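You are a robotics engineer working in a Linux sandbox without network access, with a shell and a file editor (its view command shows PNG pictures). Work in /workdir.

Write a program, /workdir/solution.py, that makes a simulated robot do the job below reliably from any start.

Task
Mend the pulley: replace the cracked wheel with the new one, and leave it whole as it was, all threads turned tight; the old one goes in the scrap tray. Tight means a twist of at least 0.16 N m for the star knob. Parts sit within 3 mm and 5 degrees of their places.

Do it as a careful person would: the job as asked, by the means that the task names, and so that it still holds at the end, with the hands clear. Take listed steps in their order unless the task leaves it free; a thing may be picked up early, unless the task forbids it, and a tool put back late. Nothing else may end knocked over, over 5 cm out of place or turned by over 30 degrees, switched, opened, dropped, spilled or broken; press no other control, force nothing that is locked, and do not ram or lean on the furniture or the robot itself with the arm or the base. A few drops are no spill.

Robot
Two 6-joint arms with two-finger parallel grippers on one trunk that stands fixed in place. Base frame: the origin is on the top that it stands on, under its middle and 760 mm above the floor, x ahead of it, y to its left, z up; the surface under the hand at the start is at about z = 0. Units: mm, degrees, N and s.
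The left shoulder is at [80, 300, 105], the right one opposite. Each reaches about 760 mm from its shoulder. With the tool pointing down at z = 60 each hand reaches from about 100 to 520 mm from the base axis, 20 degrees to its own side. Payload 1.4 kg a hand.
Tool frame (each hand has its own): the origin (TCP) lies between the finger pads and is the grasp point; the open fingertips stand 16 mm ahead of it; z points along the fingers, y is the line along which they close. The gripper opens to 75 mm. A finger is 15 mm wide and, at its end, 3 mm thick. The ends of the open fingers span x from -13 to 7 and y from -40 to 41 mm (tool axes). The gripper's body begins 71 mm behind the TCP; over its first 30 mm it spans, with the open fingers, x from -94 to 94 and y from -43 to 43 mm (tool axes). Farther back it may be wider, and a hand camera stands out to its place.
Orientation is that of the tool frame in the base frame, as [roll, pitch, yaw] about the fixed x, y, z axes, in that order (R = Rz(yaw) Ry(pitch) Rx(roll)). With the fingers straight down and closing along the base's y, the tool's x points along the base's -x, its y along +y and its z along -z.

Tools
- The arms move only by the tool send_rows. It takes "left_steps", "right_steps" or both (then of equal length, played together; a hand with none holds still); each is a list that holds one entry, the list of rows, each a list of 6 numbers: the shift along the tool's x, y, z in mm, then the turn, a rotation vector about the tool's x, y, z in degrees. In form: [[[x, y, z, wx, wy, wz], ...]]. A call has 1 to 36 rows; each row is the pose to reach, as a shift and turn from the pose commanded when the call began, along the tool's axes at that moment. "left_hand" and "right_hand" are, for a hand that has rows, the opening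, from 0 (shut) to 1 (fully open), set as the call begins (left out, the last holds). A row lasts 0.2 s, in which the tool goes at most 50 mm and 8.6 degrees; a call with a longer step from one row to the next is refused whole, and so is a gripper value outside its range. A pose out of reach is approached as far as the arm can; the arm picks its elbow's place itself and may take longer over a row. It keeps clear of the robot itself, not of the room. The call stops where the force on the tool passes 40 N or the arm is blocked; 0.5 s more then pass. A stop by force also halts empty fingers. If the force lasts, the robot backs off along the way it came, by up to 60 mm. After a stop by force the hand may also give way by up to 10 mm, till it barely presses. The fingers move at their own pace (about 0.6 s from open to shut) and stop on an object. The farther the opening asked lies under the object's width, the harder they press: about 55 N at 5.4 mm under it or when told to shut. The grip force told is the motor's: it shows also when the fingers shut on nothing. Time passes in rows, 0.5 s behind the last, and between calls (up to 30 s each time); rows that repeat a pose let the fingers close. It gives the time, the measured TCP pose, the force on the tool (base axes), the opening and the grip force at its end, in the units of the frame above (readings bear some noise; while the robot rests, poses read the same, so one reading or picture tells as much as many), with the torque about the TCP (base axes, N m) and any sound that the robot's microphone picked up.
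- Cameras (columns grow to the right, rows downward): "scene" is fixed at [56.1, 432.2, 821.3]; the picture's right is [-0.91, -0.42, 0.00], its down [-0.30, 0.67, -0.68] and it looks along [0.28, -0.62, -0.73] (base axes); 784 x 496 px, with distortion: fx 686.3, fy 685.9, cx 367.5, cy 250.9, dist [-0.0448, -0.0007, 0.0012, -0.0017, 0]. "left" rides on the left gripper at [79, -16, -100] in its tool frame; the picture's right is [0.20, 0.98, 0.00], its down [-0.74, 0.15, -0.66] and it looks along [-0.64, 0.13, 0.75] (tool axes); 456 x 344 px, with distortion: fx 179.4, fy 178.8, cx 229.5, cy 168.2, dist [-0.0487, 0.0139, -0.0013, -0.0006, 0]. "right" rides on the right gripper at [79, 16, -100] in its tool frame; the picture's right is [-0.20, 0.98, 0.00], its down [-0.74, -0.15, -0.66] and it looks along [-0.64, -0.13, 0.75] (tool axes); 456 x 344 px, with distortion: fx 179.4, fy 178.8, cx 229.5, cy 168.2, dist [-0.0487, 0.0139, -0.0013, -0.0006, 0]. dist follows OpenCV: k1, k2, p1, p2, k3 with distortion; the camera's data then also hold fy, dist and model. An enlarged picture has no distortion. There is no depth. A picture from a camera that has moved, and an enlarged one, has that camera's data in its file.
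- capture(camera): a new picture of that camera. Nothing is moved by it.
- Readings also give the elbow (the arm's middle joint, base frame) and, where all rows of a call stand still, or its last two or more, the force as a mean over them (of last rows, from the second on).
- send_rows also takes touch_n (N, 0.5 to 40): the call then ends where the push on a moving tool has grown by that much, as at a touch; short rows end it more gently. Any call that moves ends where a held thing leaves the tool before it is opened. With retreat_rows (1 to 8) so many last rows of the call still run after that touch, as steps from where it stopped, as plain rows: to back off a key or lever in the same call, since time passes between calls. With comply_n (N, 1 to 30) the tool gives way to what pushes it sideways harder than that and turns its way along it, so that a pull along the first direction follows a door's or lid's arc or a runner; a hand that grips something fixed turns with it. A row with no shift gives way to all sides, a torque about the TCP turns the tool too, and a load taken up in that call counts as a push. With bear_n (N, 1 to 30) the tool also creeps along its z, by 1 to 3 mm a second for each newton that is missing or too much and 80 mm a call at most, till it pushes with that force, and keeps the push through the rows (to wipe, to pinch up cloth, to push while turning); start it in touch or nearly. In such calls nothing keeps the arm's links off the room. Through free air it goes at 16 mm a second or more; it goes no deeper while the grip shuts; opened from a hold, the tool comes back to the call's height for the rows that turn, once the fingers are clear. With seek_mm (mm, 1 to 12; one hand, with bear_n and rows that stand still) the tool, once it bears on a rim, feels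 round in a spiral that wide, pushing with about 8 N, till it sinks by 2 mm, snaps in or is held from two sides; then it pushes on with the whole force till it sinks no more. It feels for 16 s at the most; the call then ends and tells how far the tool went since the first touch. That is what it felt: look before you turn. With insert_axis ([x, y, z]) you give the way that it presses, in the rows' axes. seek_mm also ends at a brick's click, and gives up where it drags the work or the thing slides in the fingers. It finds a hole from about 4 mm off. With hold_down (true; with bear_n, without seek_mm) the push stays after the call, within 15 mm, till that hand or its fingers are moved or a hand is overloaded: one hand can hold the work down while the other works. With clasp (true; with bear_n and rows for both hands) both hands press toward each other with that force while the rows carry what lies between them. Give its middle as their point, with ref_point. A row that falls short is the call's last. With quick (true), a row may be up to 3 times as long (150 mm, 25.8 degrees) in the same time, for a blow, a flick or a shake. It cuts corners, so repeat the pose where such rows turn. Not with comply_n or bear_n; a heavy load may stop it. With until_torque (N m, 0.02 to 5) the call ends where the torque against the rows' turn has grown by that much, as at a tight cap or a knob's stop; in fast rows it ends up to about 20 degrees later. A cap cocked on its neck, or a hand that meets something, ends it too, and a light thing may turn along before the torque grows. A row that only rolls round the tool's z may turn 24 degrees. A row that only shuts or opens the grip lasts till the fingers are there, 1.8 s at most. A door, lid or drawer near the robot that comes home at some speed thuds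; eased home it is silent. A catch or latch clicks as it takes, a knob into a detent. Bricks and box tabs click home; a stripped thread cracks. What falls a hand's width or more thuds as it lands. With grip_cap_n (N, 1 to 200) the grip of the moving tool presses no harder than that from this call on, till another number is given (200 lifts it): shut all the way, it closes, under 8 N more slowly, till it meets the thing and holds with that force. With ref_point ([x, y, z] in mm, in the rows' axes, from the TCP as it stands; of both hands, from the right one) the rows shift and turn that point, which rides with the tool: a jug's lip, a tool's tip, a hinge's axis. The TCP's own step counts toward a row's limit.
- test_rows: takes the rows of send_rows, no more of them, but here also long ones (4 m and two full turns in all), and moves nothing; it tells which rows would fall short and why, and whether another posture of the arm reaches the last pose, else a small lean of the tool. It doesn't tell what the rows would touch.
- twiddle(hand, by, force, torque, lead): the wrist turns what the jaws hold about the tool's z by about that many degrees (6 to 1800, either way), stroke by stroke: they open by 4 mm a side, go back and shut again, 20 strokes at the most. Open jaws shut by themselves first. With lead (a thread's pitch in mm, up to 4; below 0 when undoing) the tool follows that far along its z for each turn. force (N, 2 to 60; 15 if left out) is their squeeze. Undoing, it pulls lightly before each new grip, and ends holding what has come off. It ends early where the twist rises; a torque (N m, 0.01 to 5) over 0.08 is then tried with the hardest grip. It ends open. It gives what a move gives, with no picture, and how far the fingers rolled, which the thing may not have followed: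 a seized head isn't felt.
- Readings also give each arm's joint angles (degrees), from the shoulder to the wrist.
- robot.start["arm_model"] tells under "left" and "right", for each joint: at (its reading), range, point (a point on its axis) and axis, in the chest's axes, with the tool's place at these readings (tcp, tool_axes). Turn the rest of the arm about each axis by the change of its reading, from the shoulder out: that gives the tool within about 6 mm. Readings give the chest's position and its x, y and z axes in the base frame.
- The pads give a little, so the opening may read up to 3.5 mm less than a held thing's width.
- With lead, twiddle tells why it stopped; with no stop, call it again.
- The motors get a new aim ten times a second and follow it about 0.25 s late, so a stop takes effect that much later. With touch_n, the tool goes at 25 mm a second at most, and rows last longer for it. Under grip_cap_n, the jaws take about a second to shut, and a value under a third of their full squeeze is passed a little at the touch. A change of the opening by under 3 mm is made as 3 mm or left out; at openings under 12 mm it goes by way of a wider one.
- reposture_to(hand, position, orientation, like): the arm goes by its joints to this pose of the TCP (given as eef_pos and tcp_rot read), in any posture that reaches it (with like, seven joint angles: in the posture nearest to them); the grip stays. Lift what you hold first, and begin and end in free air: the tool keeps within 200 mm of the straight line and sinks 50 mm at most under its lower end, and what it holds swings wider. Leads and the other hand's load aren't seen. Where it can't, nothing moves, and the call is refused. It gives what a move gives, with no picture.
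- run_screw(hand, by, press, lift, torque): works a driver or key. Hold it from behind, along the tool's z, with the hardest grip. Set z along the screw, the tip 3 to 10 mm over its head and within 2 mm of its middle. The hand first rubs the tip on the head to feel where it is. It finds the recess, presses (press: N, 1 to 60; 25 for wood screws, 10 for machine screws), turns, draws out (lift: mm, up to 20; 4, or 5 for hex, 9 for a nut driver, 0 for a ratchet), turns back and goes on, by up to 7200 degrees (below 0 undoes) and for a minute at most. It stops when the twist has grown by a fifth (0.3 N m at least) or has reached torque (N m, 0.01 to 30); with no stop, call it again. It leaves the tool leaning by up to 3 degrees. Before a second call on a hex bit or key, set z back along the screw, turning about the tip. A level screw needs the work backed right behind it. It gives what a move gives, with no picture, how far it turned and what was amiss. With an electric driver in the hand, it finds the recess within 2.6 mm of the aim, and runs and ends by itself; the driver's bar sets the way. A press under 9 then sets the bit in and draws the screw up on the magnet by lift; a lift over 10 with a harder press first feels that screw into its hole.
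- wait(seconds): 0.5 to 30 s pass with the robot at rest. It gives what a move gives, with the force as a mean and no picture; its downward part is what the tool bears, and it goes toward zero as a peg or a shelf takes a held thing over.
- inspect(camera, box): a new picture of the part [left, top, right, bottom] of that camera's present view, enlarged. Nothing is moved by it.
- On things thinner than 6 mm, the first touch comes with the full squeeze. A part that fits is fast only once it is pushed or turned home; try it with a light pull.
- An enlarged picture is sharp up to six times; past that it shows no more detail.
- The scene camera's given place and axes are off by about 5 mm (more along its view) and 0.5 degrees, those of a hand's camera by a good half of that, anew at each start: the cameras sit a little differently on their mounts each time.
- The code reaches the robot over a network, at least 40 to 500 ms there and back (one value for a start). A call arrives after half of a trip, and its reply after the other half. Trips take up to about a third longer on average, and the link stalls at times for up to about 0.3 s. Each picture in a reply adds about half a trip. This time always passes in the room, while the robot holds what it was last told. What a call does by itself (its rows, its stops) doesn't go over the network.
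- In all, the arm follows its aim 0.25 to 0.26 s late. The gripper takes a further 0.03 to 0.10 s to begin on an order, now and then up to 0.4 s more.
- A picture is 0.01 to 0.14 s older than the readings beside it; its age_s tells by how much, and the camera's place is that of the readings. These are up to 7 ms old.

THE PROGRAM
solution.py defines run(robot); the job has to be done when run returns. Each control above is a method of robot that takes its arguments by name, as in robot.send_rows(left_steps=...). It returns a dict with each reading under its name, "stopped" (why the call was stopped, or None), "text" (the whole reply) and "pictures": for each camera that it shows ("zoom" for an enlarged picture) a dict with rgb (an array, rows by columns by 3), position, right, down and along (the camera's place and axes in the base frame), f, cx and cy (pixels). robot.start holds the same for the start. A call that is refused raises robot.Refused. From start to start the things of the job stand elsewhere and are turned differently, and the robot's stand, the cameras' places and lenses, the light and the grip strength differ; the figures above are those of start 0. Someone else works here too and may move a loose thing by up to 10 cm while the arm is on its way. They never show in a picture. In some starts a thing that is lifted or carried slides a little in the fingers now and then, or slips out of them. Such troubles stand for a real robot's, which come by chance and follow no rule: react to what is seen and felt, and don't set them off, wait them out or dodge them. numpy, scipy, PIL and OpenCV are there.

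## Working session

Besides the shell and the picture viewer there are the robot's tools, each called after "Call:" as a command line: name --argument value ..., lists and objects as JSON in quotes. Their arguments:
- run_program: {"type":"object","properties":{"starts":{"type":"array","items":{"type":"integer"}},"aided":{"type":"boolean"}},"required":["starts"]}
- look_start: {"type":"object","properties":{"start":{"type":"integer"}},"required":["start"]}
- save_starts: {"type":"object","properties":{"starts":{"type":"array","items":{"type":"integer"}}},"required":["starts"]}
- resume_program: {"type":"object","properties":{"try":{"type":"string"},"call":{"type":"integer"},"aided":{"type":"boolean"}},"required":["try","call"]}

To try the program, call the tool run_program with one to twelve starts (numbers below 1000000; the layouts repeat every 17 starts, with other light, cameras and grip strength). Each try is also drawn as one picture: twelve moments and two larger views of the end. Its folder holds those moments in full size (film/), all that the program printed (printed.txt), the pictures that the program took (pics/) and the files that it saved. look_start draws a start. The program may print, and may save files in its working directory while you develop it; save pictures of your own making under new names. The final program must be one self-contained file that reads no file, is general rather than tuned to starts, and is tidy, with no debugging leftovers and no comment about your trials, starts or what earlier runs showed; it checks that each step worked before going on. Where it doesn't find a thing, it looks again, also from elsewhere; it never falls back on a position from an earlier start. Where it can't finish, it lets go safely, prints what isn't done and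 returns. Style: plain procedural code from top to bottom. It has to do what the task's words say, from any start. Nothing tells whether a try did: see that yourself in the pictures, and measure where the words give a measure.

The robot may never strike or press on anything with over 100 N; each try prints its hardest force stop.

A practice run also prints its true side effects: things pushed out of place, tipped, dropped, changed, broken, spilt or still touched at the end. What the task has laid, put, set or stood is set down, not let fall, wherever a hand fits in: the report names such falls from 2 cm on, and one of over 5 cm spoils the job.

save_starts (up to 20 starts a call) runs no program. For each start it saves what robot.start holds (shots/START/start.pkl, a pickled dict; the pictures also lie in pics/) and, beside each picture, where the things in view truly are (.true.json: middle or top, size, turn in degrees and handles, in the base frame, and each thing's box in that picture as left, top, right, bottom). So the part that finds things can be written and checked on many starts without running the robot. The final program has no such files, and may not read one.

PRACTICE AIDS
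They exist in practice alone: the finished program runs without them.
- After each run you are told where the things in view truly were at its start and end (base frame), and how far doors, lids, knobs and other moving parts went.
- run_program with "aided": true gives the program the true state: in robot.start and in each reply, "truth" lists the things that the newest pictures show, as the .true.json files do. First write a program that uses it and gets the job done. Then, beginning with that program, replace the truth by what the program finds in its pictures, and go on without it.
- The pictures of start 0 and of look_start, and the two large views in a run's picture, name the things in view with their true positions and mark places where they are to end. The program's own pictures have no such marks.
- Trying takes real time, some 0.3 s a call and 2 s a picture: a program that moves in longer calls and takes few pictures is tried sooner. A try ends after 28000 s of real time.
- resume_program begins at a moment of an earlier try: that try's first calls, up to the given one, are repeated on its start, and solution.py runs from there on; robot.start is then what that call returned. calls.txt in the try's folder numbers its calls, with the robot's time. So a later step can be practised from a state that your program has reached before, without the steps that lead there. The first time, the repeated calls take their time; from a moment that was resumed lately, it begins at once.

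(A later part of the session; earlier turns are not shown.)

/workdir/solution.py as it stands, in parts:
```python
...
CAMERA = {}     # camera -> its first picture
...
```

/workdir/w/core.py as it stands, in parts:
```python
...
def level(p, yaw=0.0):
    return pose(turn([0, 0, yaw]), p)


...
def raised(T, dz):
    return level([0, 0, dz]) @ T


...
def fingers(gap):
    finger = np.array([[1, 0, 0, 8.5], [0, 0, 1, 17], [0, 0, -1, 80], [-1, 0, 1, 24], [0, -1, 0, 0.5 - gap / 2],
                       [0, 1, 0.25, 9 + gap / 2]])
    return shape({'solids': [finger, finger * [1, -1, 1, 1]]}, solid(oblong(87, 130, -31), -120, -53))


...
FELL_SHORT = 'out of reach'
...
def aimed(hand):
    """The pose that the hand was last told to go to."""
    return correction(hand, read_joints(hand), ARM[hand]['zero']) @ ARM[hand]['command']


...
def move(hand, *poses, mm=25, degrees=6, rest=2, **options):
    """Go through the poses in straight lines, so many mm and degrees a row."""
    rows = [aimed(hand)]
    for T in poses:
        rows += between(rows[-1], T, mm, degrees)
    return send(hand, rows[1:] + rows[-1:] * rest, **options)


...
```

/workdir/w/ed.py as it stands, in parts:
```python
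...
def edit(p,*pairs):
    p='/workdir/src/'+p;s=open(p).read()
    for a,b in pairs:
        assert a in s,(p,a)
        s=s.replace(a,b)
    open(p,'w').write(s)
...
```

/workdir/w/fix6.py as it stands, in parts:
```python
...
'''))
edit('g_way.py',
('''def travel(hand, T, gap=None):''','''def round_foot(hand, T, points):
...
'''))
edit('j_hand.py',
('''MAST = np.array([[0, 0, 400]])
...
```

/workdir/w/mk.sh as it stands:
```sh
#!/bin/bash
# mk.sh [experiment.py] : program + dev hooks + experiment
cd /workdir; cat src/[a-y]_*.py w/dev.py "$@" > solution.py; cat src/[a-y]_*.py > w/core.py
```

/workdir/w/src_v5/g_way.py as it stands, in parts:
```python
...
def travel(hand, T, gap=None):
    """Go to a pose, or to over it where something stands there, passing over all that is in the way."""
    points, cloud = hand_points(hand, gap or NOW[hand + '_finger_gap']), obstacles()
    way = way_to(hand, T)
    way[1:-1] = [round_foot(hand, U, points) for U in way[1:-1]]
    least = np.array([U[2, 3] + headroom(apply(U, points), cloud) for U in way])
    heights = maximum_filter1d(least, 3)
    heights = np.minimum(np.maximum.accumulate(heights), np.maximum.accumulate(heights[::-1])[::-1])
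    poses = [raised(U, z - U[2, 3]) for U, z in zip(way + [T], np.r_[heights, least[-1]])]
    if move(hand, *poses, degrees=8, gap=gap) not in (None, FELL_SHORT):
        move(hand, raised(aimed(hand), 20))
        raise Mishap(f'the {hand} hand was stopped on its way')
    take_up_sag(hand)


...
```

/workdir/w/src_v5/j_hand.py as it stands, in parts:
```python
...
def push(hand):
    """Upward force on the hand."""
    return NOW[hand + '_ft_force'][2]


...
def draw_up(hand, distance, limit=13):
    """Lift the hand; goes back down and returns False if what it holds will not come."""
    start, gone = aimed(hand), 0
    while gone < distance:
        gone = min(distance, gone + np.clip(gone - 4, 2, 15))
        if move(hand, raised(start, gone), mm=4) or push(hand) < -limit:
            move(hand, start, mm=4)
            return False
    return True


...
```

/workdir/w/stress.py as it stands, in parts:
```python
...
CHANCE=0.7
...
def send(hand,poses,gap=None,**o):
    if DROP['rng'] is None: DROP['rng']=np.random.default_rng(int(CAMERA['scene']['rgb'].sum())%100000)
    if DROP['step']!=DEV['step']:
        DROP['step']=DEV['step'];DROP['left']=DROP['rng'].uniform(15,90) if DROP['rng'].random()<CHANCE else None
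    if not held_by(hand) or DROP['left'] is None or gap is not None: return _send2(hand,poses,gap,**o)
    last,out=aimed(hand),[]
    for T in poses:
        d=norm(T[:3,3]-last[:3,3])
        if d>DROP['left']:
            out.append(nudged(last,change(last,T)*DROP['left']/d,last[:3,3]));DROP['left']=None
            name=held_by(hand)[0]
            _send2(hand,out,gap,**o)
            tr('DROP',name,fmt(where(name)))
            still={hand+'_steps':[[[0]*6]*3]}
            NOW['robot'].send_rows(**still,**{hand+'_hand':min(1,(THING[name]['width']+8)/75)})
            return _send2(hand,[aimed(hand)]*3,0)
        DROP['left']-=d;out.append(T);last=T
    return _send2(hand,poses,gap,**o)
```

View /workdir/runs/020_start125/film.png

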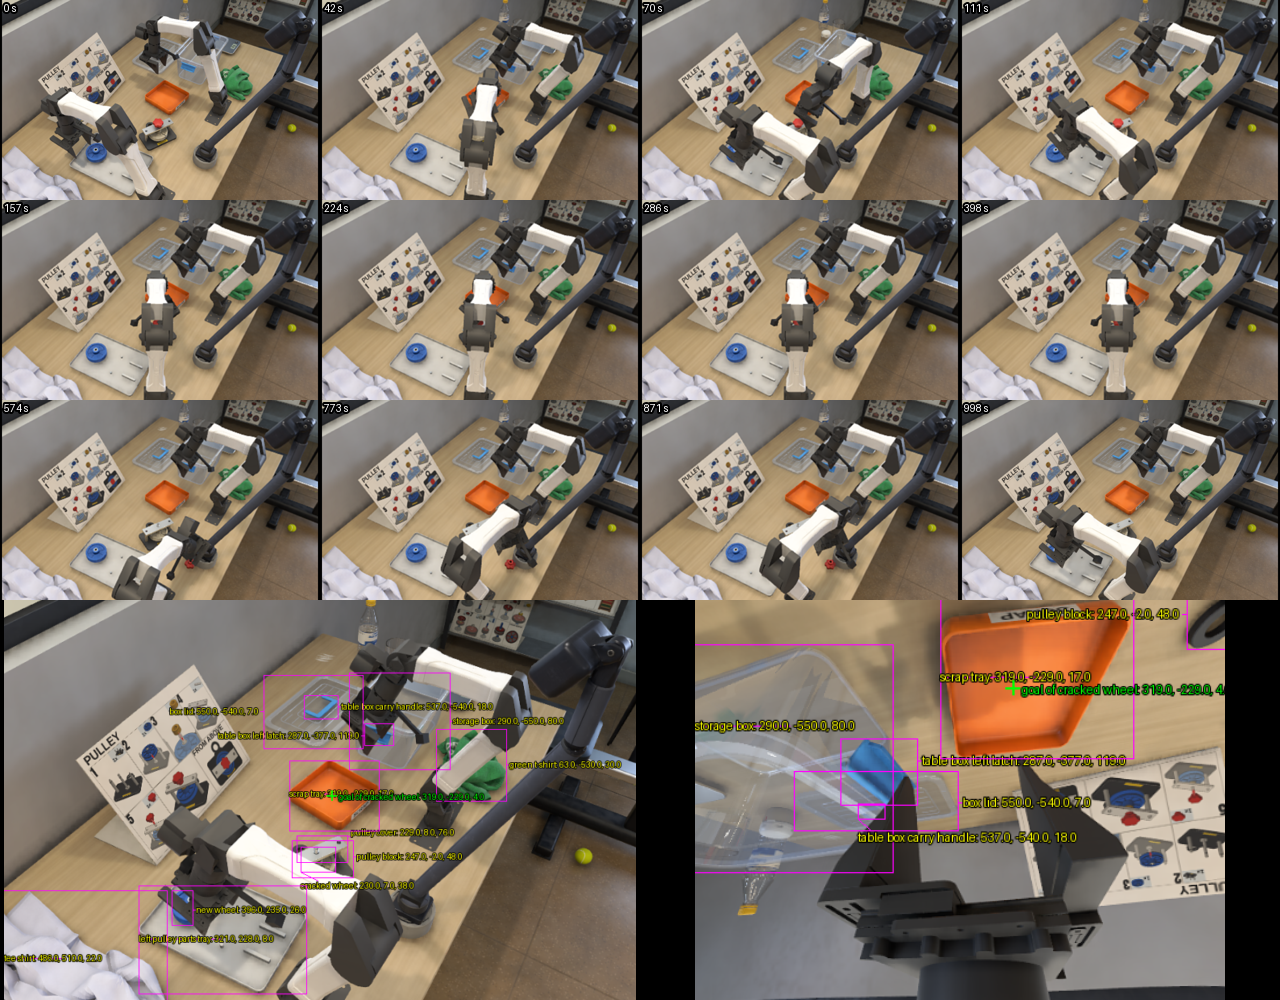

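```bash
cd /workdir/w; python3 - <<'E'
from ed import *
edit('g_way.py',
('''    if move(hand, *poses, degrees=8, gap=gap) not in (None, FELL_SHORT):
        move(hand, raised(aimed(hand), 20))
''','''    stopped = move(hand, *poses, degrees=8, gap=gap)
    if stopped == FELL_SHORT:
        move(hand, aimed(hand) @ level([0, 0, -25]))
    elif stopped:
        move(hand, raised(aimed(hand), 20))
'''),
('''passing over all that is in the way."""''','''passing over all that is in the way. Where the arm
    gets no farther, the hand backs out along its fingers."""'''))
edit('j_hand.py',("if move(hand, raised(start, gone), mm=4) or push(hand) < -limit:","if move(hand, raised(start, gone), mm=4) not in (None, FELL_SHORT) or push(hand) < -limit:"))
E
ls ../runs/020_start125/pics | head -4; grep -n -B12 -A12 'did not get to its place' ../runs/020_start126/trace.txt | cut -c1-220; cat ../runs/020_*/trace.txt | grep -c 'out of reach'; grep -c 'out of reach' ../runs/020_*/trace.txt
```

```text
000_left.json
000_left.png
000_right.json
000_right.png
919- 584 1262.0   => draw_up True
920- 584 1262.0  => can_mount left knob True
921- 584 1262.0  mount left knob
922- 584 1262.0   travel left [164.7 -0.3 136.3 -70.9 20. 0.2]
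923- 585 1263.2    . l [276.7 204.9 40.5 -52. 19.4 0.8] e [ 1.6 -0.9 -2.5 0.3 -0.4 0.3] F -0.1 1.0 -0.6 Tz 0.01 g 41.0
924- 585 1263.2    DROP knob [277.1 204.2 15.1 173.4 0.8]
925- 587 1266.7    . l [276.5 204.2 42.6 -52. 19.5 0.6] e [ 1.4 -1.5 -0.4 0.1 -0.3 0.3] F 2.4 0.6 -0.1 Tz 0.02 g 40.3
926- 588 1266.7    fit #109 left block 0.77 [158.8 2.1 -6.4 -87.3 0.9] d [-5.3 1.9 -7.4 -0.1 0.4 0.2]
927- 589 1266.7    fit #110 left knob 0.89 [276. 205.3 0.8 173.1 1.1] d [ -0.8 1.7 -16.4 0.4 0.4 -0.2]
928- 590 1266.7    fit #111 right block 0.78 [166.9 -3. -3. -87.9 0.6] d [ 8. -3.9 3.4 -1.3 -0.2 -0.6]
929- 590 1266.7   => watch left knob [-196.7 127.4 4.7 -99.6 0.3]
930- 590 1266.7   close_in left [159.7 0.6 134.4 -51.9 19.4 0.2] [14.4 -0. 40.3]
931: 590 1266.7   MISHAP the left hand did not get to its place
932- 590 1266.7  => can_mount left knob True
933- 590 1266.7  mount left knob
934- 590 1266.7   travel left [159.5 1.1 146.4 -71.7 20.4 0.2]
935- 591 1274.2    . l [158.7 0.1 151.7 -72.2 20.4 0.1] e [-0.8 -1. -0.9 -0.1 0.1 -0.5] F -1.0 1.7 -1.7 Tz -0.03 g 40.3
936- 592 1274.2    fit #112 left block 0.81 [165.2 -0.4 0.7 -87.4 0.4] d [ 6. -1.5 7.1 -1.1 -0.5 -0.1]
937- 593 1274.2    fit #113 left knob 0.88 [158.5 0.4 110.3 153. 0.2] d [-0.3 0.7 1.4 0.1 0.1 0.3]
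938- 594 1274.2    fit #114 right block 0.83 [166.8 -3.5 -2.8 -88. 0.6] d [ 1.8 -2.9 -3.4 -0.2 0.2 -0.6]
939- 594 1274.2   => watch left knob [ -1.2 -7. 110.3 -119.6 0.7]
940- 594 1274.2   close_in left [165.7 -0.3 139.4 -72.1 21. -0.2] [15.2 -0.1 37.8]
941- 595 1278.5    . l [162.6 2.6 146.1 -71.3 20. 0. ] e [-1.1 2.8 0.6 0.7 0.3 0.4] F -0.1 -0.8 0.8 Tz 0.0 g 40.3
942- 596 1279.9    . l [165.8 0.6 142.1 -71.8 20.7 0.1] e [-0.2 2.9 -0.1 0.8 0. 0.5] F -0.5 -1.1 0.5 Tz 0.04 g 40.3
943- 597 1281.3    . l [165.7 0.1 140.4 -71.8 20.8 0.1] e [-0.3 3.3 0.7 0.7 0. 0.5] F -0.9 -0.9 1.0 Tz 0.02 g 40.3
14
../runs/020_start122/trace.txt:0
../runs/020_start124/trace.txt:0
../runs/020_start125/trace.txt:14
../runs/020_start126/trace.txt:0
../runs/020_start127/trace.txt:0
../runs/020_start128/trace.txt:0
../runs/020_start129/trace.txt:0
../runs/020_start131/trace.txt:0
```

```bash
cd /workdir; python3 - <<'E'
from PIL import Image;import numpy as np,glob
for r in('019','020'):
    print(r,int(np.array(Image.open(f'/workdir/runs/{r}_start125/pics/000_scene.png').convert('RGB')).astype(int).sum()))
n=int(np.array(Image.open(f'/workdir/runs/020_start125/pics/000_scene.png').convert('RGB')).astype(int).sum())
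s=open('w/stress.py').read().replace("DROP['rng'].random()<CHANCE",f"DROP['rng'].random()<CHANCE*(int(CAMERA['scene']['rgb'].sum())=={n})")
open('w/stress125.py','w').write(s)
E
w/mk.sh w/stress125.py; rm -rf w/src_v6; cp -r src w/src_v6; tail -22 solution.py | head -8
```

```text
019 144131102
020 144131102
# practice only: the hand lets go of a carried part once per carry, to exercise the recovery
DROP={'rng':None,'step':-1,'left':None,'last':None}
CHANCE=0.7
_send2=send
def send(hand,poses,gap=None,**o):
    if DROP['rng'] is None: DROP['rng']=np.random.default_rng(int(CAMERA['scene']['rgb'].sum())%100000)
    if DROP['step']!=DEV['step']:
        DROP['step']=DEV['step'];DROP['left']=DROP['rng'].uniform(15,90) if DROP['rng'].random()<CHANCE*(int(CAMERA['scene']['rgb'].sum())==144131102) else None
```

Call:
run_program --starts '[125,130,132,133,134,135,136,137,138,139,140,141]'

```text
start 125: the simulator could not run this start; take another

start 130: the simulator could not run this start; take another

start 132: the simulator could not run this start; take another

start 133: the simulator could not run this start; take another

start 134: the simulator could not run this start; take another

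start 135: the simulator could not run this start; take another

start 136: the simulator could not run this start; take another

start 137: the simulator could not run this start; take another

start 138: the simulator could not run this start; take another

start 139: the simulator could not run this start; take another

start 140: the simulator could not run this start; take another

start 141: the simulator could not run this start; take another
```

```bash
cd /workdir; ls runs | tail -15; for d in runs/021_*; do echo $d $(ls $d | tr '\n' ' '); tail -2 $d/trace.txt 2>/dev/null | cut -c1-200; done; df -h . /tmp | cat; du -sh runs; free -m; ps aux --sort=-%cpu | head -8 | cut -c1-200
```

```text
020_start128
020_start129
020_start131
021_start125
021_start130
021_start132
021_start133
021_start134
021_start135
021_start136
021_start137
021_start138
021_start139
021_start140
021_start141
runs/021_start125 arm.pkl cp_0.pkl cp_1.pkl cp_2.pkl cp_3.pkl cp_4.pkl log.pkl pics printed.txt sent.pkl solution.py trace.txt
OverflowError: watchdog

runs/021_start130 arm.pkl cp_0.pkl cp_1.pkl cp_10.pkl cp_2.pkl cp_3.pkl cp_4.pkl cp_5.pkl cp_6.pkl cp_7.pkl cp_8.pkl cp_9.pkl log.pkl pics printed.txt sent.pkl solution.py trace.txt
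OverflowError: watchdog

runs/021_start132 cp_0.pkl cp_1.pkl cp_10.pkl cp_2.pkl cp_3.pkl cp_4.pkl cp_5.pkl cp_6.pkl cp_7.pkl cp_8.pkl cp_9.pkl pics printed.txt solution.py trace.txt
 476 1062.1    => close_in -0.16
 477 1064.7   . l [264.3 0.7 113.2 4.1 19.9 0.3] e [ 0.6 0.8 -0.9 0.3 0.2 0. ] F -0.5 0.0 -0.8 Tz -0.02 g 60.2
runs/021_start133 arm.pkl cp_0.pkl cp_1.pkl cp_10.pkl cp_2.pkl cp_3.pkl cp_4.pkl cp_5.pkl cp_6.pkl cp_7.pkl cp_8.pkl cp_9.pkl log.pkl pics printed.txt sent.pkl solution.py trace.txt
OverflowError: watchdog

runs/021_start134 arm.pkl cp_0.pkl cp_1.pkl cp_10.pkl cp_2.pkl cp_3.pkl cp_4.pkl cp_5.pkl cp_6.pkl cp_7.pkl cp_8.pkl cp_9.pkl log.pkl pics printed.txt sent.pkl solution.py trace.txt
OverflowError: watchdog

runs/021_start135 arm.pkl cp_0.pkl cp_1.pkl cp_2.pkl cp_3.pkl cp_4.pkl cp_5.pkl cp_6.pkl cp_7.pkl cp_8.pkl log.pkl pics printed.txt sent.pkl solution.py trace.txt
OverflowError: watchdog

runs/021_start136 arm.pkl cp_0.pkl cp_1.pkl cp_10.pkl cp_2.pkl cp_3.pkl cp_4.pkl cp_5.pkl cp_6.pkl cp_7.pkl cp_8.pkl cp_9.pkl log.pkl pics printed.txt sent.pkl solution.py trace.txt
OverflowError: watchdog

runs/021_start137 arm.pkl cp_0.pkl cp_1.pkl cp_10.pkl cp_2.pkl cp_3.pkl cp_4.pkl cp_5.pkl cp_6.pkl cp_7.pkl cp_8.pkl cp_9.pkl log.pkl pics printed.txt sent.pkl solution.py trace.txt
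OverflowError: watchdog

runs/021_start138 arm.pkl cp_0.pkl cp_1.pkl cp_10.pkl cp_2.pkl cp_3.pkl cp_4.pkl cp_5.pkl cp_6.pkl cp_7.pkl cp_8.pkl cp_9.pkl log.pkl pics printed.txt sent.pkl solution.py trace.txt
OverflowError: watchdog

runs/021_start139 arm.pkl cp_0.pkl cp_1.pkl cp_10.pkl cp_2.pkl cp_3.pkl cp_4.pkl cp_5.pkl cp_6.pkl cp_7.pkl cp_8.pkl cp_9.pkl log.pkl pics printed.txt sent.pkl solution.py trace.txt
OverflowError: watchdog

runs/021_start140 arm.pkl cp_0.pkl cp_1.pkl cp_2.pkl cp_3.pkl cp_4.pkl cp_5.pkl cp_6.pkl cp_7.pkl cp_8.pkl cp_9.pkl log.pkl pics printed.txt sent.pkl solution.py trace.txt
OverflowError: watchdog

runs/021_start141 arm.pkl cp_0.pkl cp_1.pkl cp_10.pkl cp_2.pkl cp_3.pkl cp_4.pkl cp_5.pkl cp_6.pkl cp_7.pkl cp_8.pkl cp_9.pkl log.pkl pics printed.txt sent.pkl solution.py trace.txt
OverflowError: watchdog

Filesystem      Size  Used Avail Use% Mounted on
/dev/vda        252G  8.2G   73G  11% /
/dev/vda        252G  8.2G   73G  11% /
6.6G	runs
               total        used        free      shared  buff/cache   available
Mem:            3984         355        3635          13         233        3628
Swap:              0           0           0
USER       PID %CPU %MEM    VSZ   RSS TTY      STAT START   TIME COMMAND
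agent     6809  5.8  0.0   5736  3012 ?        S    03:20   0:00 bash /dev/fd/3
root        51  1.3  0.0      0     0 ?        S    Dec27  16:10 [kswapd0]
root         1  0.4  0.3  66508 13712 ?        S<Ll Dec27   5:38 /process_api --firecracker-init --addr 0.0.0.0:2024 --max-ws-buffer-size 32768 --block-local-connections --log-vsock-port 5002 --contro
root      6632  0.1  0.0      0     0 ?        I    03:14   0:00 [kdamond.0]
root      6449  0.1  0.0      0     0 ?        I    01:17   0:09 [kworker/1:2-mm_percpu_wq]
root        26  0.0  0.0      0     0 ?        I<   Dec27   0:56 [kworker/1:0H-kblockd]
```

```bash
cd /workdir; for d in runs/021_*; do echo "== $d"; cat $d/printed.txt | cut -c1-200 | tail -6; grep -n 'STEP' $d/trace.txt | tail -1 | cut -c1-100;  ls -la --time-style=full-iso $d/cp_*.pkl $d/trace.txt $d/log.pkl 2>/dev/null | awk '{print substr($7,1,5)}' | sort | tr '\n' ' '; echo; done; dmesg 2>/dev/null | tail -5
```

```text
== runs/021_start125
    NOW.update(NOW['robot'].send_rows(**options))
               ~~~~~~~~~~~~~~~~~~~~~~^^^^^^^^^^^
  File "solution.py", line 1571, in f
    if DEV['calls']>1500 or time.time()-DEV['t0']>5400: raise OverflowError('watchdog')
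                                                        ^^^^^^^^^^^^^^^^^^^^^^^^^^^^^^^
OverflowError: watchdog
586: 362  866.8  STEP bring left spacer parts tray
01:19 01:22 01:23 01:37 01:39 03:14 03:14 
== runs/021_start130
    NOW.update(NOW['robot'].send_rows(**options))
               ~~~~~~~~~~~~~~~~~~~~~~^^^^^^^^^^^
  File "solution.py", line 1571, in f
    if DEV['calls']>1500 or time.time()-DEV['t0']>5400: raise OverflowError('watchdog')
                                                        ^^^^^^^^^^^^^^^^^^^^^^^^^^^^^^^
OverflowError: watchdog
736: 469  915.3  STEP screw_down left
01:18 01:21 01:22 01:31 01:32 01:34 01:35 01:36 01:38 01:40 01:41 03:14 03:14 
== runs/021_start132
736: 467 1041.3  STEP screw_down left
01:19 01:22 01:23 01:31 01:33 01:34 01:35 01:37 01:39 01:40 01:42 01:42 
== runs/021_start133
    NOW.update(NOW['robot'].send_rows(**options))
               ~~~~~~~~~~~~~~~~~~~~~~^^^^^^^^^^^
  File "solution.py", line 1571, in f
    if DEV['calls']>1500 or time.time()-DEV['t0']>5400: raise OverflowError('watchdog')
                                                        ^^^^^^^^^^^^^^^^^^^^^^^^^^^^^^^
OverflowError: watchdog
777: 483  982.1  STEP screw_down left
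01:18 01:21 01:22 01:30 01:31 01:33 01:34 01:35 01:37 01:40 01:42 03:14 03:14 
== runs/021_start134
    NOW.update(NOW['robot'].send_rows(**options))
               ~~~~~~~~~~~~~~~~~~~~~~^^^^^^^^^^^
  File "solution.py", line 1571, in f
    if DEV['calls']>1500 or time.time()-DEV['t0']>5400: raise OverflowError('watchdog')
                                                        ^^^^^^^^^^^^^^^^^^^^^^^^^^^^^^^
OverflowError: watchdog
731: 465  869.7  STEP screw_down left
01:19 01:21 01:22 01:30 01:31 01:33 01:34 01:35 01:37 01:38 01:39 03:14 03:14 
== runs/021_start135
    NOW.update(NOW['robot'].send_rows(**options))
               ~~~~~~~~~~~~~~~~~~~~~~^^^^^^^^^^^
  File "solution.py", line 1571, in f
    if DEV['calls']>1500 or time.time()-DEV['t0']>5400: raise OverflowError('watchdog')
                                                        ^^^^^^^^^^^^^^^^^^^^^^^^^^^^^^^
OverflowError: watchdog
610: 390  737.8  STEP bring left cover block
01:18 01:20 01:22 01:30 01:31 01:32 01:33 01:35 01:36 03:14 03:14 
== runs/021_start136
    NOW.update(NOW['robot'].send_rows(**options))
               ~~~~~~~~~~~~~~~~~~~~~~^^^^^^^^^^^
  File "solution.py", line 1571, in f
    if DEV['calls']>1500 or time.time()-DEV['t0']>5400: raise OverflowError('watchdog')
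                                                        ^^^^^^^^^^^^^^^^^^^^^^^^^^^^^^^
OverflowError: watchdog
886: 564 1012.3  STEP screw_down left
01:19 01:21 01:22 01:30 01:31 01:36 01:37 01:39 01:40 01:41 01:42 03:14 03:14 
== runs/021_start137
    NOW.update(NOW['robot'].send_rows(**options))
               ~~~~~~~~~~~~~~~~~~~~~~^^^^^^^^^^^
  File "solution.py", line 1571, in f
    if DEV['calls']>1500 or time.time()-DEV['t0']>5400: raise OverflowError('watchdog')
                                                        ^^^^^^^^^^^^^^^^^^^^^^^^^^^^^^^
OverflowError: watchdog
793: 483 1004.6  STEP screw_down left
01:19 01:24 01:25 01:32 01:33 01:34 01:35 01:37 01:39 01:40 01:41 03:14 03:14 
== runs/021_start138
    pic = NOW['robot'].inspect(camera=camera, box=box)['pictures']['zoom']
          ~~~~~~~~~~~~~~~~~~~~^^^^^^^^^^^^^^^^^^^^^^^^
  File "solution.py", line 1571, in f
    if DEV['calls']>1500 or time.time()-DEV['t0']>5400: raise OverflowError('watchdog')
                                                        ^^^^^^^^^^^^^^^^^^^^^^^^^^^^^^^
OverflowError: watchdog
738: 471  867.2  STEP screw_down left
01:18 01:20 01:21 01:29 01:30 01:32 01:34 01:35 01:36 01:38 01:39 03:14 03:14 
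== runs/021_start139
    NOW.update(NOW['robot'].send_rows(**options))
               ~~~~~~~~~~~~~~~~~~~~~~^^^^^^^^^^^
  File "solution.py", line 1571, in f
    if DEV['calls']>1500 or time.time()-DEV['t0']>5400: raise OverflowError('watchdog')
                                                        ^^^^^^^^^^^^^^^^^^^^^^^^^^^^^^^
OverflowError: watchdog
720: 455  916.3  STEP screw_down left
01:19 01:22 01:23 01:31 01:32 01:33 01:34 01:36 01:37 01:39 01:40 03:14 03:14 
== runs/021_start140
    pic = NOW['robot'].inspect(camera=camera, box=box)['pictures']['zoom']
          ~~~~~~~~~~~~~~~~~~~~^^^^^^^^^^^^^^^^^^^^^^^^
  File "solution.py", line 1571, in f
    if DEV['calls']>1500 or time.time()-DEV['t0']>5400: raise OverflowError('watchdog')
                                                        ^^^^^^^^^^^^^^^^^^^^^^^^^^^^^^^
OverflowError: watchdog
697: 456  941.0  STEP bring left knob block
01:19 01:22 01:23 01:32 01:33 01:35 01:36 01:38 01:39 01:41 03:14 03:14 
== runs/021_start141
    NOW.update(NOW['robot'].send_rows(**options))
               ~~~~~~~~~~~~~~~~~~~~~~^^^^^^^^^^^
  File "solution.py", line 1571, in f
    if DEV['calls']>1500 or time.time()-DEV['t0']>5400: raise OverflowError('watchdog')
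                                                        ^^^^^^^^^^^^^^^^^^^^^^^^^^^^^^^
OverflowError: watchdog
731: 466  844.5  STEP screw_down left
01:19 01:21 01:22 01:30 01:31 01:32 01:33 01:35 01:36 01:38 01:39 03:14 03:14 
```

```bash
cd /workdir; echo 135; awk '$1>=398 && $1<=416' runs/021_start135/trace.txt | cut -c1-170; echo 133; awk '$1>=368 && $1<=412' runs/021_start133/trace.txt | grep -v best_of | cut -c1-150; echo 137;  awk '$1>=475 && $1<=486' runs/021_start137/trace.txt | cut -c1-150
```

```text
135
 398  752.5     . l [170.3 159.3 26. -85.9 4.5 -0.4] e [ 0.6 3.1 2.5 0.1 0.5 -0.4] F 0.5 0.2 0.8 Tz -0.04 g 58.4
 398  752.5    => close_in 0.09
 399  754.7   . l [170.2 159.2 25.1 -85.9 4.6 -0.3] e [-0.1 -0. -1. 0.1 0.4 -0.4] F 0.6 -1.9 1.9 Tz -0.08 g 35.6
 399  754.7   draw_up left 12
 400  755.8    . l [170. 158.7 26.2 -85.9 4.9 -0.1] e [-0.2 -0.5 -1.9 -0.2 0.1 -0.4] F 0.0 -0.8 -1.7 Tz -0.01 g 35.6
 401  757.0    . l [170.3 158.6 27.9 -85.9 4.9 -0.1] e [-0. -0.5 -2.2 -0.2 0.1 -0.4] F -0.3 1.2 -2.5 Tz 0.02 g 35.6
 402  758.2    . l [170.3 157.9 29.6 -85.9 4.9 -0.1] e [-0. -1.2 -2.5 -0.2 0.1 -0.4] F -0.1 0.3 -2.3 Tz -0.03 g 35.6
 403  759.3    . l [169.9 158.3 31.1 -85.9 4.9 -0.1] e [-0.5 -0.8 -3. -0.2 0.1 -0.4] F 0.6 0.6 -2.1 Tz -0.02 g 35.6
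 404  760.5    . l [170.1 159.3 34.5 -85.7 4.9 -0.1] e [-0.1 0.2 -3.5 -0.2 0.1 -0.2] F 0.0 -0.7 -2.3 Tz -0.02 g 35.6
 404  760.5   => draw_up True
 404  760.5  => can_mount left cover True
 404  760.5  mount left cover
 404  760.5   travel left [184.1 -55.1 123. -86.7 5.4 0.2]
 405  764.9    . l [184. -56.1 133. -87.1 5.8 -0.2] e [-0.1 -1. -0.7 -0.5 0.4 -0.4] F 1.0 -1.2 -0.6 Tz -0.04 g 35.6
 406  764.9    fit #71 left block 0.81 [182.5 -55.2 1.3 -87. 0.6] d [-1.7 -0.2 0.5 -0.1 -0.7 -0.3]
 407  764.9    fit #72 left cover 0.98 [183.8 -55.6 121.1 -86.6 0.7] d [ 0. 0.2 0.3 -0.1 0. 0.5]
 408  764.9    fit #73 right block 0.77 [184.2 -55.8 -2.6 -87.4 0.6] d [ 2.6 -0.4 -3.9 -0.2 0.9 -0.4]
 408  764.9   => watch left cover [ 1.1 2.4 120.1 0.2 1.8]
 408  764.9   close_in left [182.1 -55.4 110.9 -87.2 4.8 -1.6] [ 1.6 -0.2 11.5]
 409  764.9    !! ['left hand out of reach, approached as far as the arm can: row 1 (row 1: the arm would meet the other arm; short by 4.0 mm and 0.0 degrees)']
 410  768.5    . l [183.9 -56. 132.8 -87.1 5.7 -0.2] e [-0.1 0.1 -0.1 0. 0. 0. ] F 0.6 -0.1 0.0 Tz -0.01 g 35.6
 411  769.7    . l [184.1 -55.9 132.9 -87.1 5.7 -0.2] e [ 0.1 0.3 -3. 0. 0. -0. ] F 0.6 -0.7 -1.5 Tz -0.04 g 35.6
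 411  769.7   => close_in 22.00
 412  769.7    fit #74 left block 0.85 [182.9 -55.2 1.5 -86.9 0.8] d [ 0.3 0.2 0.2 -0.2 -0.1 0.1]
 413  769.7    fit #75 left cover 0.99 [184.2 -55.6 120.6 -86.5 0.9] d [ 0.4 -0.2 -0.7 0.3 1.7 0.2]
 414  769.7    fit #76 right block 0.76 [184.1 -55.9 -2.6 -87.4 0.6] d [ 2.2 -0.7 -4.1 -0. 1. -0.5]
 414  769.7   => watch left cover [ 1.4 2.3 120. 0.1 2.3]
 414  769.7   close_in left [182.4 -55. 110.9 -87.1 4.6 -2.2] [ 1.5 -0.2 11.3]
 415  769.7    !! ['left hand out of reach, approached as far as the arm can: row 2 (row 2: the arm would meet the other arm; short by 5.0 mm and 1.0 degrees)']
 416  773.6    . l [184.5 -55.5 132. -86.9 5.5 -0.4] e [-0. -0.2 0.1 0. 0. 0. ] F -1.3 2.4 -2.5 Tz -0.03 g 35.6
133
 368  771.4     . l [202.4 -2.2 136.5 -65.3 20.1 -0. ] e [ 3.7 -2.2 2.3 0. -0.2 0.3] F -0.2 1.4 -0.7 Tz 0.01 g 46.7
 369  771.4    fit #65 left block 0.91 [201.2 -5.1 -0.2 -91.3 0.3] d [ 1.1 -0. 0. -0. 0. -0. ]
 370  771.4    fit #66 left spacer 0.83 [201.6 -4.5 59.5 -91.3 0.4] d [ 0.4 0.3 -0.3 -0.1 0. -0. ]
 370  771.4   => height_on_axle left spacer 59.72
 370  771.4  STEP bring left cover block
 371  773.7  take left cover
 371  773.7   => grasp left cover (16.13, [265.6 337.4 17.6 6.9 15.6 2.5])
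 371  773.7   reach_for left cover [265.6 337.4 17.6 6.9 15.6 2.5]
 371  773.7    travel left [265.6 337.4 17.6 6.9 15.6 2.5] 58
 372  780.3     . l [258.7 338.4 61.5 7.4 15.3 2.3] e [-7.2 1.3 -2.1 -0.1 0.2 0.4] F -1.9 -0.2 -0.5 Tz 0.01 g 57.8
 373  780.3    fit #67 left cover 0.68 [271.1 342.2 -3.8 7.6 2.9] d [ 4. 4.1 -4.7 -0.2 -1.6 0. ]
 373  780.3    close_in left [269.6 341.5 13. 6.9 15.6 2.5]
 374  783.1     . l [268.3 339.3 37.7 7.3 15.4 2.3] e [ 2.1 -1.4 0.2 -0.1 0.1 0.3] F -1.0 0.1 0.3 Tz 0.04 g 57.8
 375  784.9     . l [270. 340. 26.9 7.4 15.4 2.3] e [ 3. -2.7 1.5 -0.2 0.1 0.4] F -1.1 -0.8 0.3 Tz 0.05 g 57.8
 376  786.5     . l [268.4 341.2 22.6 7.4 15. 2.4] e [ 2. -2.8 3.7 -0.2 0.5 0.5] F -1.6 -2.3 16.6 Tz 0.1 g 57.5
 377  787.8     . l [268.9 341.5 23.7 7.7 15.1 2.1] e [ 2.6 -2.7 1.5 -0.6 0.3 0.7] F -2.3 -3.2 8.5 Tz 0.12 g 57.5
 377  787.8    => close_in 10.66
 377  787.8   MISHAP the cover is not under the fingers
 377  787.8  find cover
 377  787.8   travel right [ 259.8 -299.9 170. 0. 20. 0. ] 75
 378  792.4    . r [ 256.7 -300.1 169.6 0.6 19.5 0. ] e [-3.1 -0.1 -0.5 0. 0.5 0.6] F -0.1 -0.4 -1.3 Tz 0.02 g 74.8
 378  792.4   travel left [182.8 324.6 170. 11.3 20. 0. ] 75
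 379  797.3    . l [186.1 328.6 170.1 11.3 20.5 0.2] e [ 3.2 4.5 -0.1 0.4 -0.4 0. ] F 1.6 -1.4 0.9 Tz 0.02 g 74.8
 381  797.3    travel left [224.4 277.1 170. 58.6 20. 0. ] 75
 382  805.6     . l [223. 272.9 168. 58.2 19.5 -0.1] e [-1.6 -4.5 -1.9 -0.6 0.2 -0.4] F -0.2 1.9 -0.9 Tz -0.03 g 74.8
 383  805.6   => examine left cover [280.6 354.7 -14.4 4.3 3.3] [270.1 348.4 5.2 5.5 15. ]
 383  805.6  take left cover
 383  805.6   => grasp left cover (47.58, [265.9 351.1 16.8 15.5 31.9 -17.6])
 383  805.6   => grasp right cover (547.43, [265.9 351.1 16.8 15.5 31.9 -17.6])
 383  805.6   reach_for left cover [265.9 351.1 16.8 15.5 31.9 -17.6]
 383  805.6    travel left [265.9 351.1 16.8 15.5 31.9 -17.6] 58
 384  812.3     . l [263.5 352.3 59. 16.3 31.4 -17.5] e [-2.5 1.5 0.1 -0. 0.6 0.8] F -0.4 -1.2 0.5 Tz 0.07 g 57.8
 385  812.3    fit #71 left cover 0.97 [266.4 345.3 0.8 5.3 13.2] d [-3.8 -3.3 -4.4 1.8 -0.5 -0.3]
 385  812.3    close_in left [262.1 347.9 12.5 15.2 31.9 -17.6]
 386  815.0     . l [262.3 349.2 36. 15.4 31.6 -17.8] e [-0. -0.1 0.2 -0.2 0.7 0.6] F -1.0 -0.3 1.2 Tz 0.04 g 57.8
 387  816.7     . l [261. 347.3 25. 15.4 31.4 -18.1] e [-1. -1.1 0.8 -0.5 0.8 0.4] F -0.7 -0.2 0.9 Tz 0.04 g 57.5
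 388  818.2     . l [266.1 346.9 20.6 15. 32.7 -18.5] e [ 3.3 -1.9 2.5 -0.9 -0.6 -0.2] F -3.7 1.2 10.3 Tz 0.08 g 57.5
 389  819.5     . l [266.7 346.9 21.7 14.8 32.9 -18.1] e [ 3.9 -2. 0.5 -0.5 -0.7 -0.2] F 1.4 1.1 -0.2 Tz -0.02 g 57.5
 389  819.5    => close_in 9.37
 389  819.5   MISHAP the cover is not under the fingers
 389  819.5  find cover
 389  819.5   travel left [181.9 326.8 170. 12.3 20. -0. ] 75
 390  824.4    . l [181.5 329.8 168.8 12. 20.8 -0.6] e [-0.8 3.9 -0.9 -0.1 -0.8 -0.5] F 0.1 0.7 0.5 Tz -0.04 g 74.5
 392  824.4    travel left [232.6 283.9 170. 60.3 20. 0. ] 75
 393  832.0     . l [231.7 282.9 170.8 60.1 19.6 -0.5] e [-0.8 -1. 1.1 -0.5 -0.2 -0.3] F -0.4 0.6 -1.5 Tz -0.02 g 74.5
 394  832.0   => examine left cover [287. 363.3 -14.5 2.3 3.3] [275.5 357.5 4. 4. 14.4]
 394  832.0  take left cover
 394  832.0   => grasp left cover (20.61, [275.9 360.7 16.6 5.2 3.1 -14.3])
 394  832.0   reach_for left cover [275.9 360.7 16.6 5.2 3.1 -14.3]
 394  832.0    travel left [275.9 360.7 16.6 5.2 3.1 -14.3] 58
 395  838.7     . l [276.5 361.2 55.2 5.6 3.4 -14. ] e [ 0.5 0.4 -1.7 0.3 -0.2 0.4] F -1.7 -1.4 0.4 Tz 0.0 g 57.5
 396  838.7    fit #75 left cover 0.99 [270.9 354.4 1.8 3.6 12.9] d [-4.6 -3.2 -2.2 1.4 -0.5 -0.4]
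 396  838.7    close_in left [271.3 357.6 14.5 4.8 3.1 -14.3]
 397  841.4     . l [269.9 358. 37.1 4.9 2.8 -14.3] e [-2.8 -0.5 2.5 -0. 0.3 0.2] F -0.9 0.3 1.7 Tz 0.01 g 57.5
 398  843.1     . l [269.6 357.2 29.5 4.7 2.5 -14.2] e [-3.7 -0.8 6.5 0.1 0.6 0. ] F 0.6 2.0 16.5 Tz 0.01 g 57.5
 399  844.4     . l [269.7 357.5 30. 4.8 2.5 -14.2] e [-3.4 -0.4 4.2 0.1 0.6 0.1] F -1.7 0.7 11.1 Tz 0.02 g 57.5
 399  844.4    => close_in 15.50
 399  844.4   MISHAP the cover is not under the fingers
 399  844.4  find cover
 399  844.4   travel left [183.7 332. 170. 14.4 20. -0. ] 75
 400  848.8    . l [188.7 331.4 168.2 14. 20.5 -0.5] e [ 4.9 -0.6 -2. -0.3 -0.6 -0.6] F 0.5 1.8 0.5 Tz -0.04 g 75.1
 402  848.8    travel left [232.6 284.1 170. 60.3 20. 0. ] 75
 403  856.6     . l [230.1 282.7 169.7 60. 19.6 -0.5] e [-2.6 -1.4 0. -0.6 -0.2 -0.4] F -1.3 0.1 -1.1 Tz -0.06 g 75.1
 404  856.6   => examine left cover [278.2 359.2 -3.4 3.4 10.2] [275.8 357.7 4.3 4. 14.4]
 404  856.6  take left cover
 404  856.6   => grasp left cover (32.46, [274.6 360.8 16.9 7.7 12.8 -14.6])
 404  856.6   => grasp right cover (520.54, [274.6 360.8 16.9 7.7 12.8 -14.6])
 404  856.6   reach_for left cover [274.6 360.8 16.9 7.7 12.8 -14.6]
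 404  856.6    travel left [274.6 360.8 16.9 7.7 12.8 -14.6] 58
 405  864.5     . l [274.6 364.3 57.4 8.2 13. -14.3] e [-0.1 3.8 -0.6 0.4 -0.2 0.5] F -1.6 -2.0 -0.6 Tz 0.04 g 58.1
 406  864.5    fit #79 left cover 0.97 [271.4 354.6 1.9 3.8 13.2] d [-4.4 -3.2 -2.4 1.2 -0.3 -0.2]
 406  864.5    close_in left [270.2 357.6 14.5 7.5 12.8 -14.6]
 407  867.2     . l [271.1 357.4 36.4 7.3 12.7 -14.6] e [-0.2 -2.4 0.6 0.1 0.1 0.1] F -0.8 -0.1 1.4 Tz -0.01 g 58.1
 408  868.9     . l [269. 355.9 25.8 7.5 12.4 -15.3] e [-1.7 -4.2 1.1 -0.7 0.3 0.1] F 0.1 -0.7 2.9 Tz 0.01 g 57.8
 409  870.4     . l [270. 354. 21.7 7.5 12.4 -15.5] e [-1.4 -7.6 2.9 -1.4 0.2 0. ] F -1.2 -0.8 6.5 Tz 0.01 g 57.8
 410  871.7     . l [269.2 354.9 20.6 7.5 12.2 -15.4] e [-2.1 -9.4 5.6 -2.1 0.4 0.2] F -3.5 -0.8 16.9 Tz 0.0 g 57.5
 411  873.0     . l [269.7 355.3 21.2 7.6 12.3 -15.4] e [-1.5 -9.2 3.4 -2.1 0.3 0.2] F -3.1 -2.2 7.6 Tz -0.02 g 57.8
 411  873.0    => close_in 6.74
 412  874.3   . l [271.9 359.3 19.3 7.3 12.7 -14.2] e [ 1.9 4.5 -2.6 -0.7 0.1 0.2] F -1.3 -0.5 -0.1 Tz -0.03 g 35.6
 412  874.3   draw_up left 12
137
 475  993.6    . l [200. -48.2 113.9 -68. 18.4 -0.6] e [-0.4 0.7 1.1 0.7 -0. 0. ] F -2.3 -2.4 5.0 Tz 0.01 g 41.0
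 476  995.0    . l [200. -48.1 113.6 -68. 18.5 -0.6] e [-0.4 0.8 2.7 0.6 -0.1 0. ] F -0.6 -1.3 7.8 Tz 0.03 g 41.0
 476  995.0   => lower -1.11
 476  995.0   travel right [ 260. -299.9 170. 0. 20. 0. ] 75
 477  995.0    !! ['right hand out of reach, approached as far as the arm can: row 4 (row 4: the arm would meet the other arm; short by 27.0 mm and 2.
 477  996.6    . r [ 159.4 -152.1 187.9 56.9 37.8 0.4] e [0. 0. 0. 0. 0. 0.] F 0.2 0.2 -1.3 Tz 0.0 g 74.9
 478  998.2    . r [ 154. -161.4 210.5 56.3 39. 0.6] e [ 2.8 3.6 2.8 1.1 -0.5 -0.5] F -0.5 1.3 -1.5 Tz -0.01 g 74.9
 478  998.2   twist left -39.97
 479 1000.2    . l [ 200. -48.3 113.1 -106.5 18.3 -1. ] e [ 0.3 1.1 2.4 0.6 -0.2 1.4] F -5.5 4.2 2.3 Tz 0.08 g 41.0
 479 1000.2   => twist False
 479 1000.2   release left knob {} 89.84
 480 1002.6    . l [ 200.6 -49. 111.8 -106.9 18.5 -1.2] e [0.9 0.4 1. 0.5 0. 1. ] F -0.6 2.0 -0.3 Tz 0.03 g 65.0
 480 1002.6    travel left [ 199.8 -49.4 110.8 -107.9 19. -1. ]
 481 1004.6     . l [ 202.1 -51.1 155.1 -107.1 19.2 -0.7] e [ 2.3 -1.8 0.5 -0.3 -0.2 1. ] F -1.6 2.6 -1.2 Tz -0.01 g 65.0
 482 1004.6    fit #100 left block 0.76 [199.7 -49.2 0.4 -72.6 0.7] d [ 0.5 -0.8 -0.8 -0.1 0. -0.5]
 483 1004.6    fit #101 left knob 0.88 [199.8 -49.2 89.6 -62.8 0.3] d [-1.1 0.4 -0.6 -0.2 -0.4 9.8]
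 483 1004.6   => height_on_axle left knob 89.23
 483 1004.6  STEP screw_down left
 484 1007.1  screw_down left
 484 1007.1   travel right [ 260. -299.9 170. 0. 20. 0. ] 75
 485 1010.6    . r [ 257.4 -298.9 169.1 0.2 20.3 1.4] e [-2.7 0.8 -0.9 1.3 -0.2 0.6] F 0.4 -0.6 0.9 Tz 0.04 g 74.9
 485 1010.6   => stance left (20, 60)
 485 1010.6   reach_for left knob [200. -49.5 114.6 -8.2 20. 0. ]
 485 1010.6    travel left [200. -49.5 114.6 -8.2 20. 0. ] 65
 486 1015.3     . l [198. -50.3 153.2 -8.5 20. -0.5] e [-2.1 -0.8 0.2 -0.4 0.1 -0.5] F -0.1 3.7 -1.3 Tz -0.06 g 65.0
```

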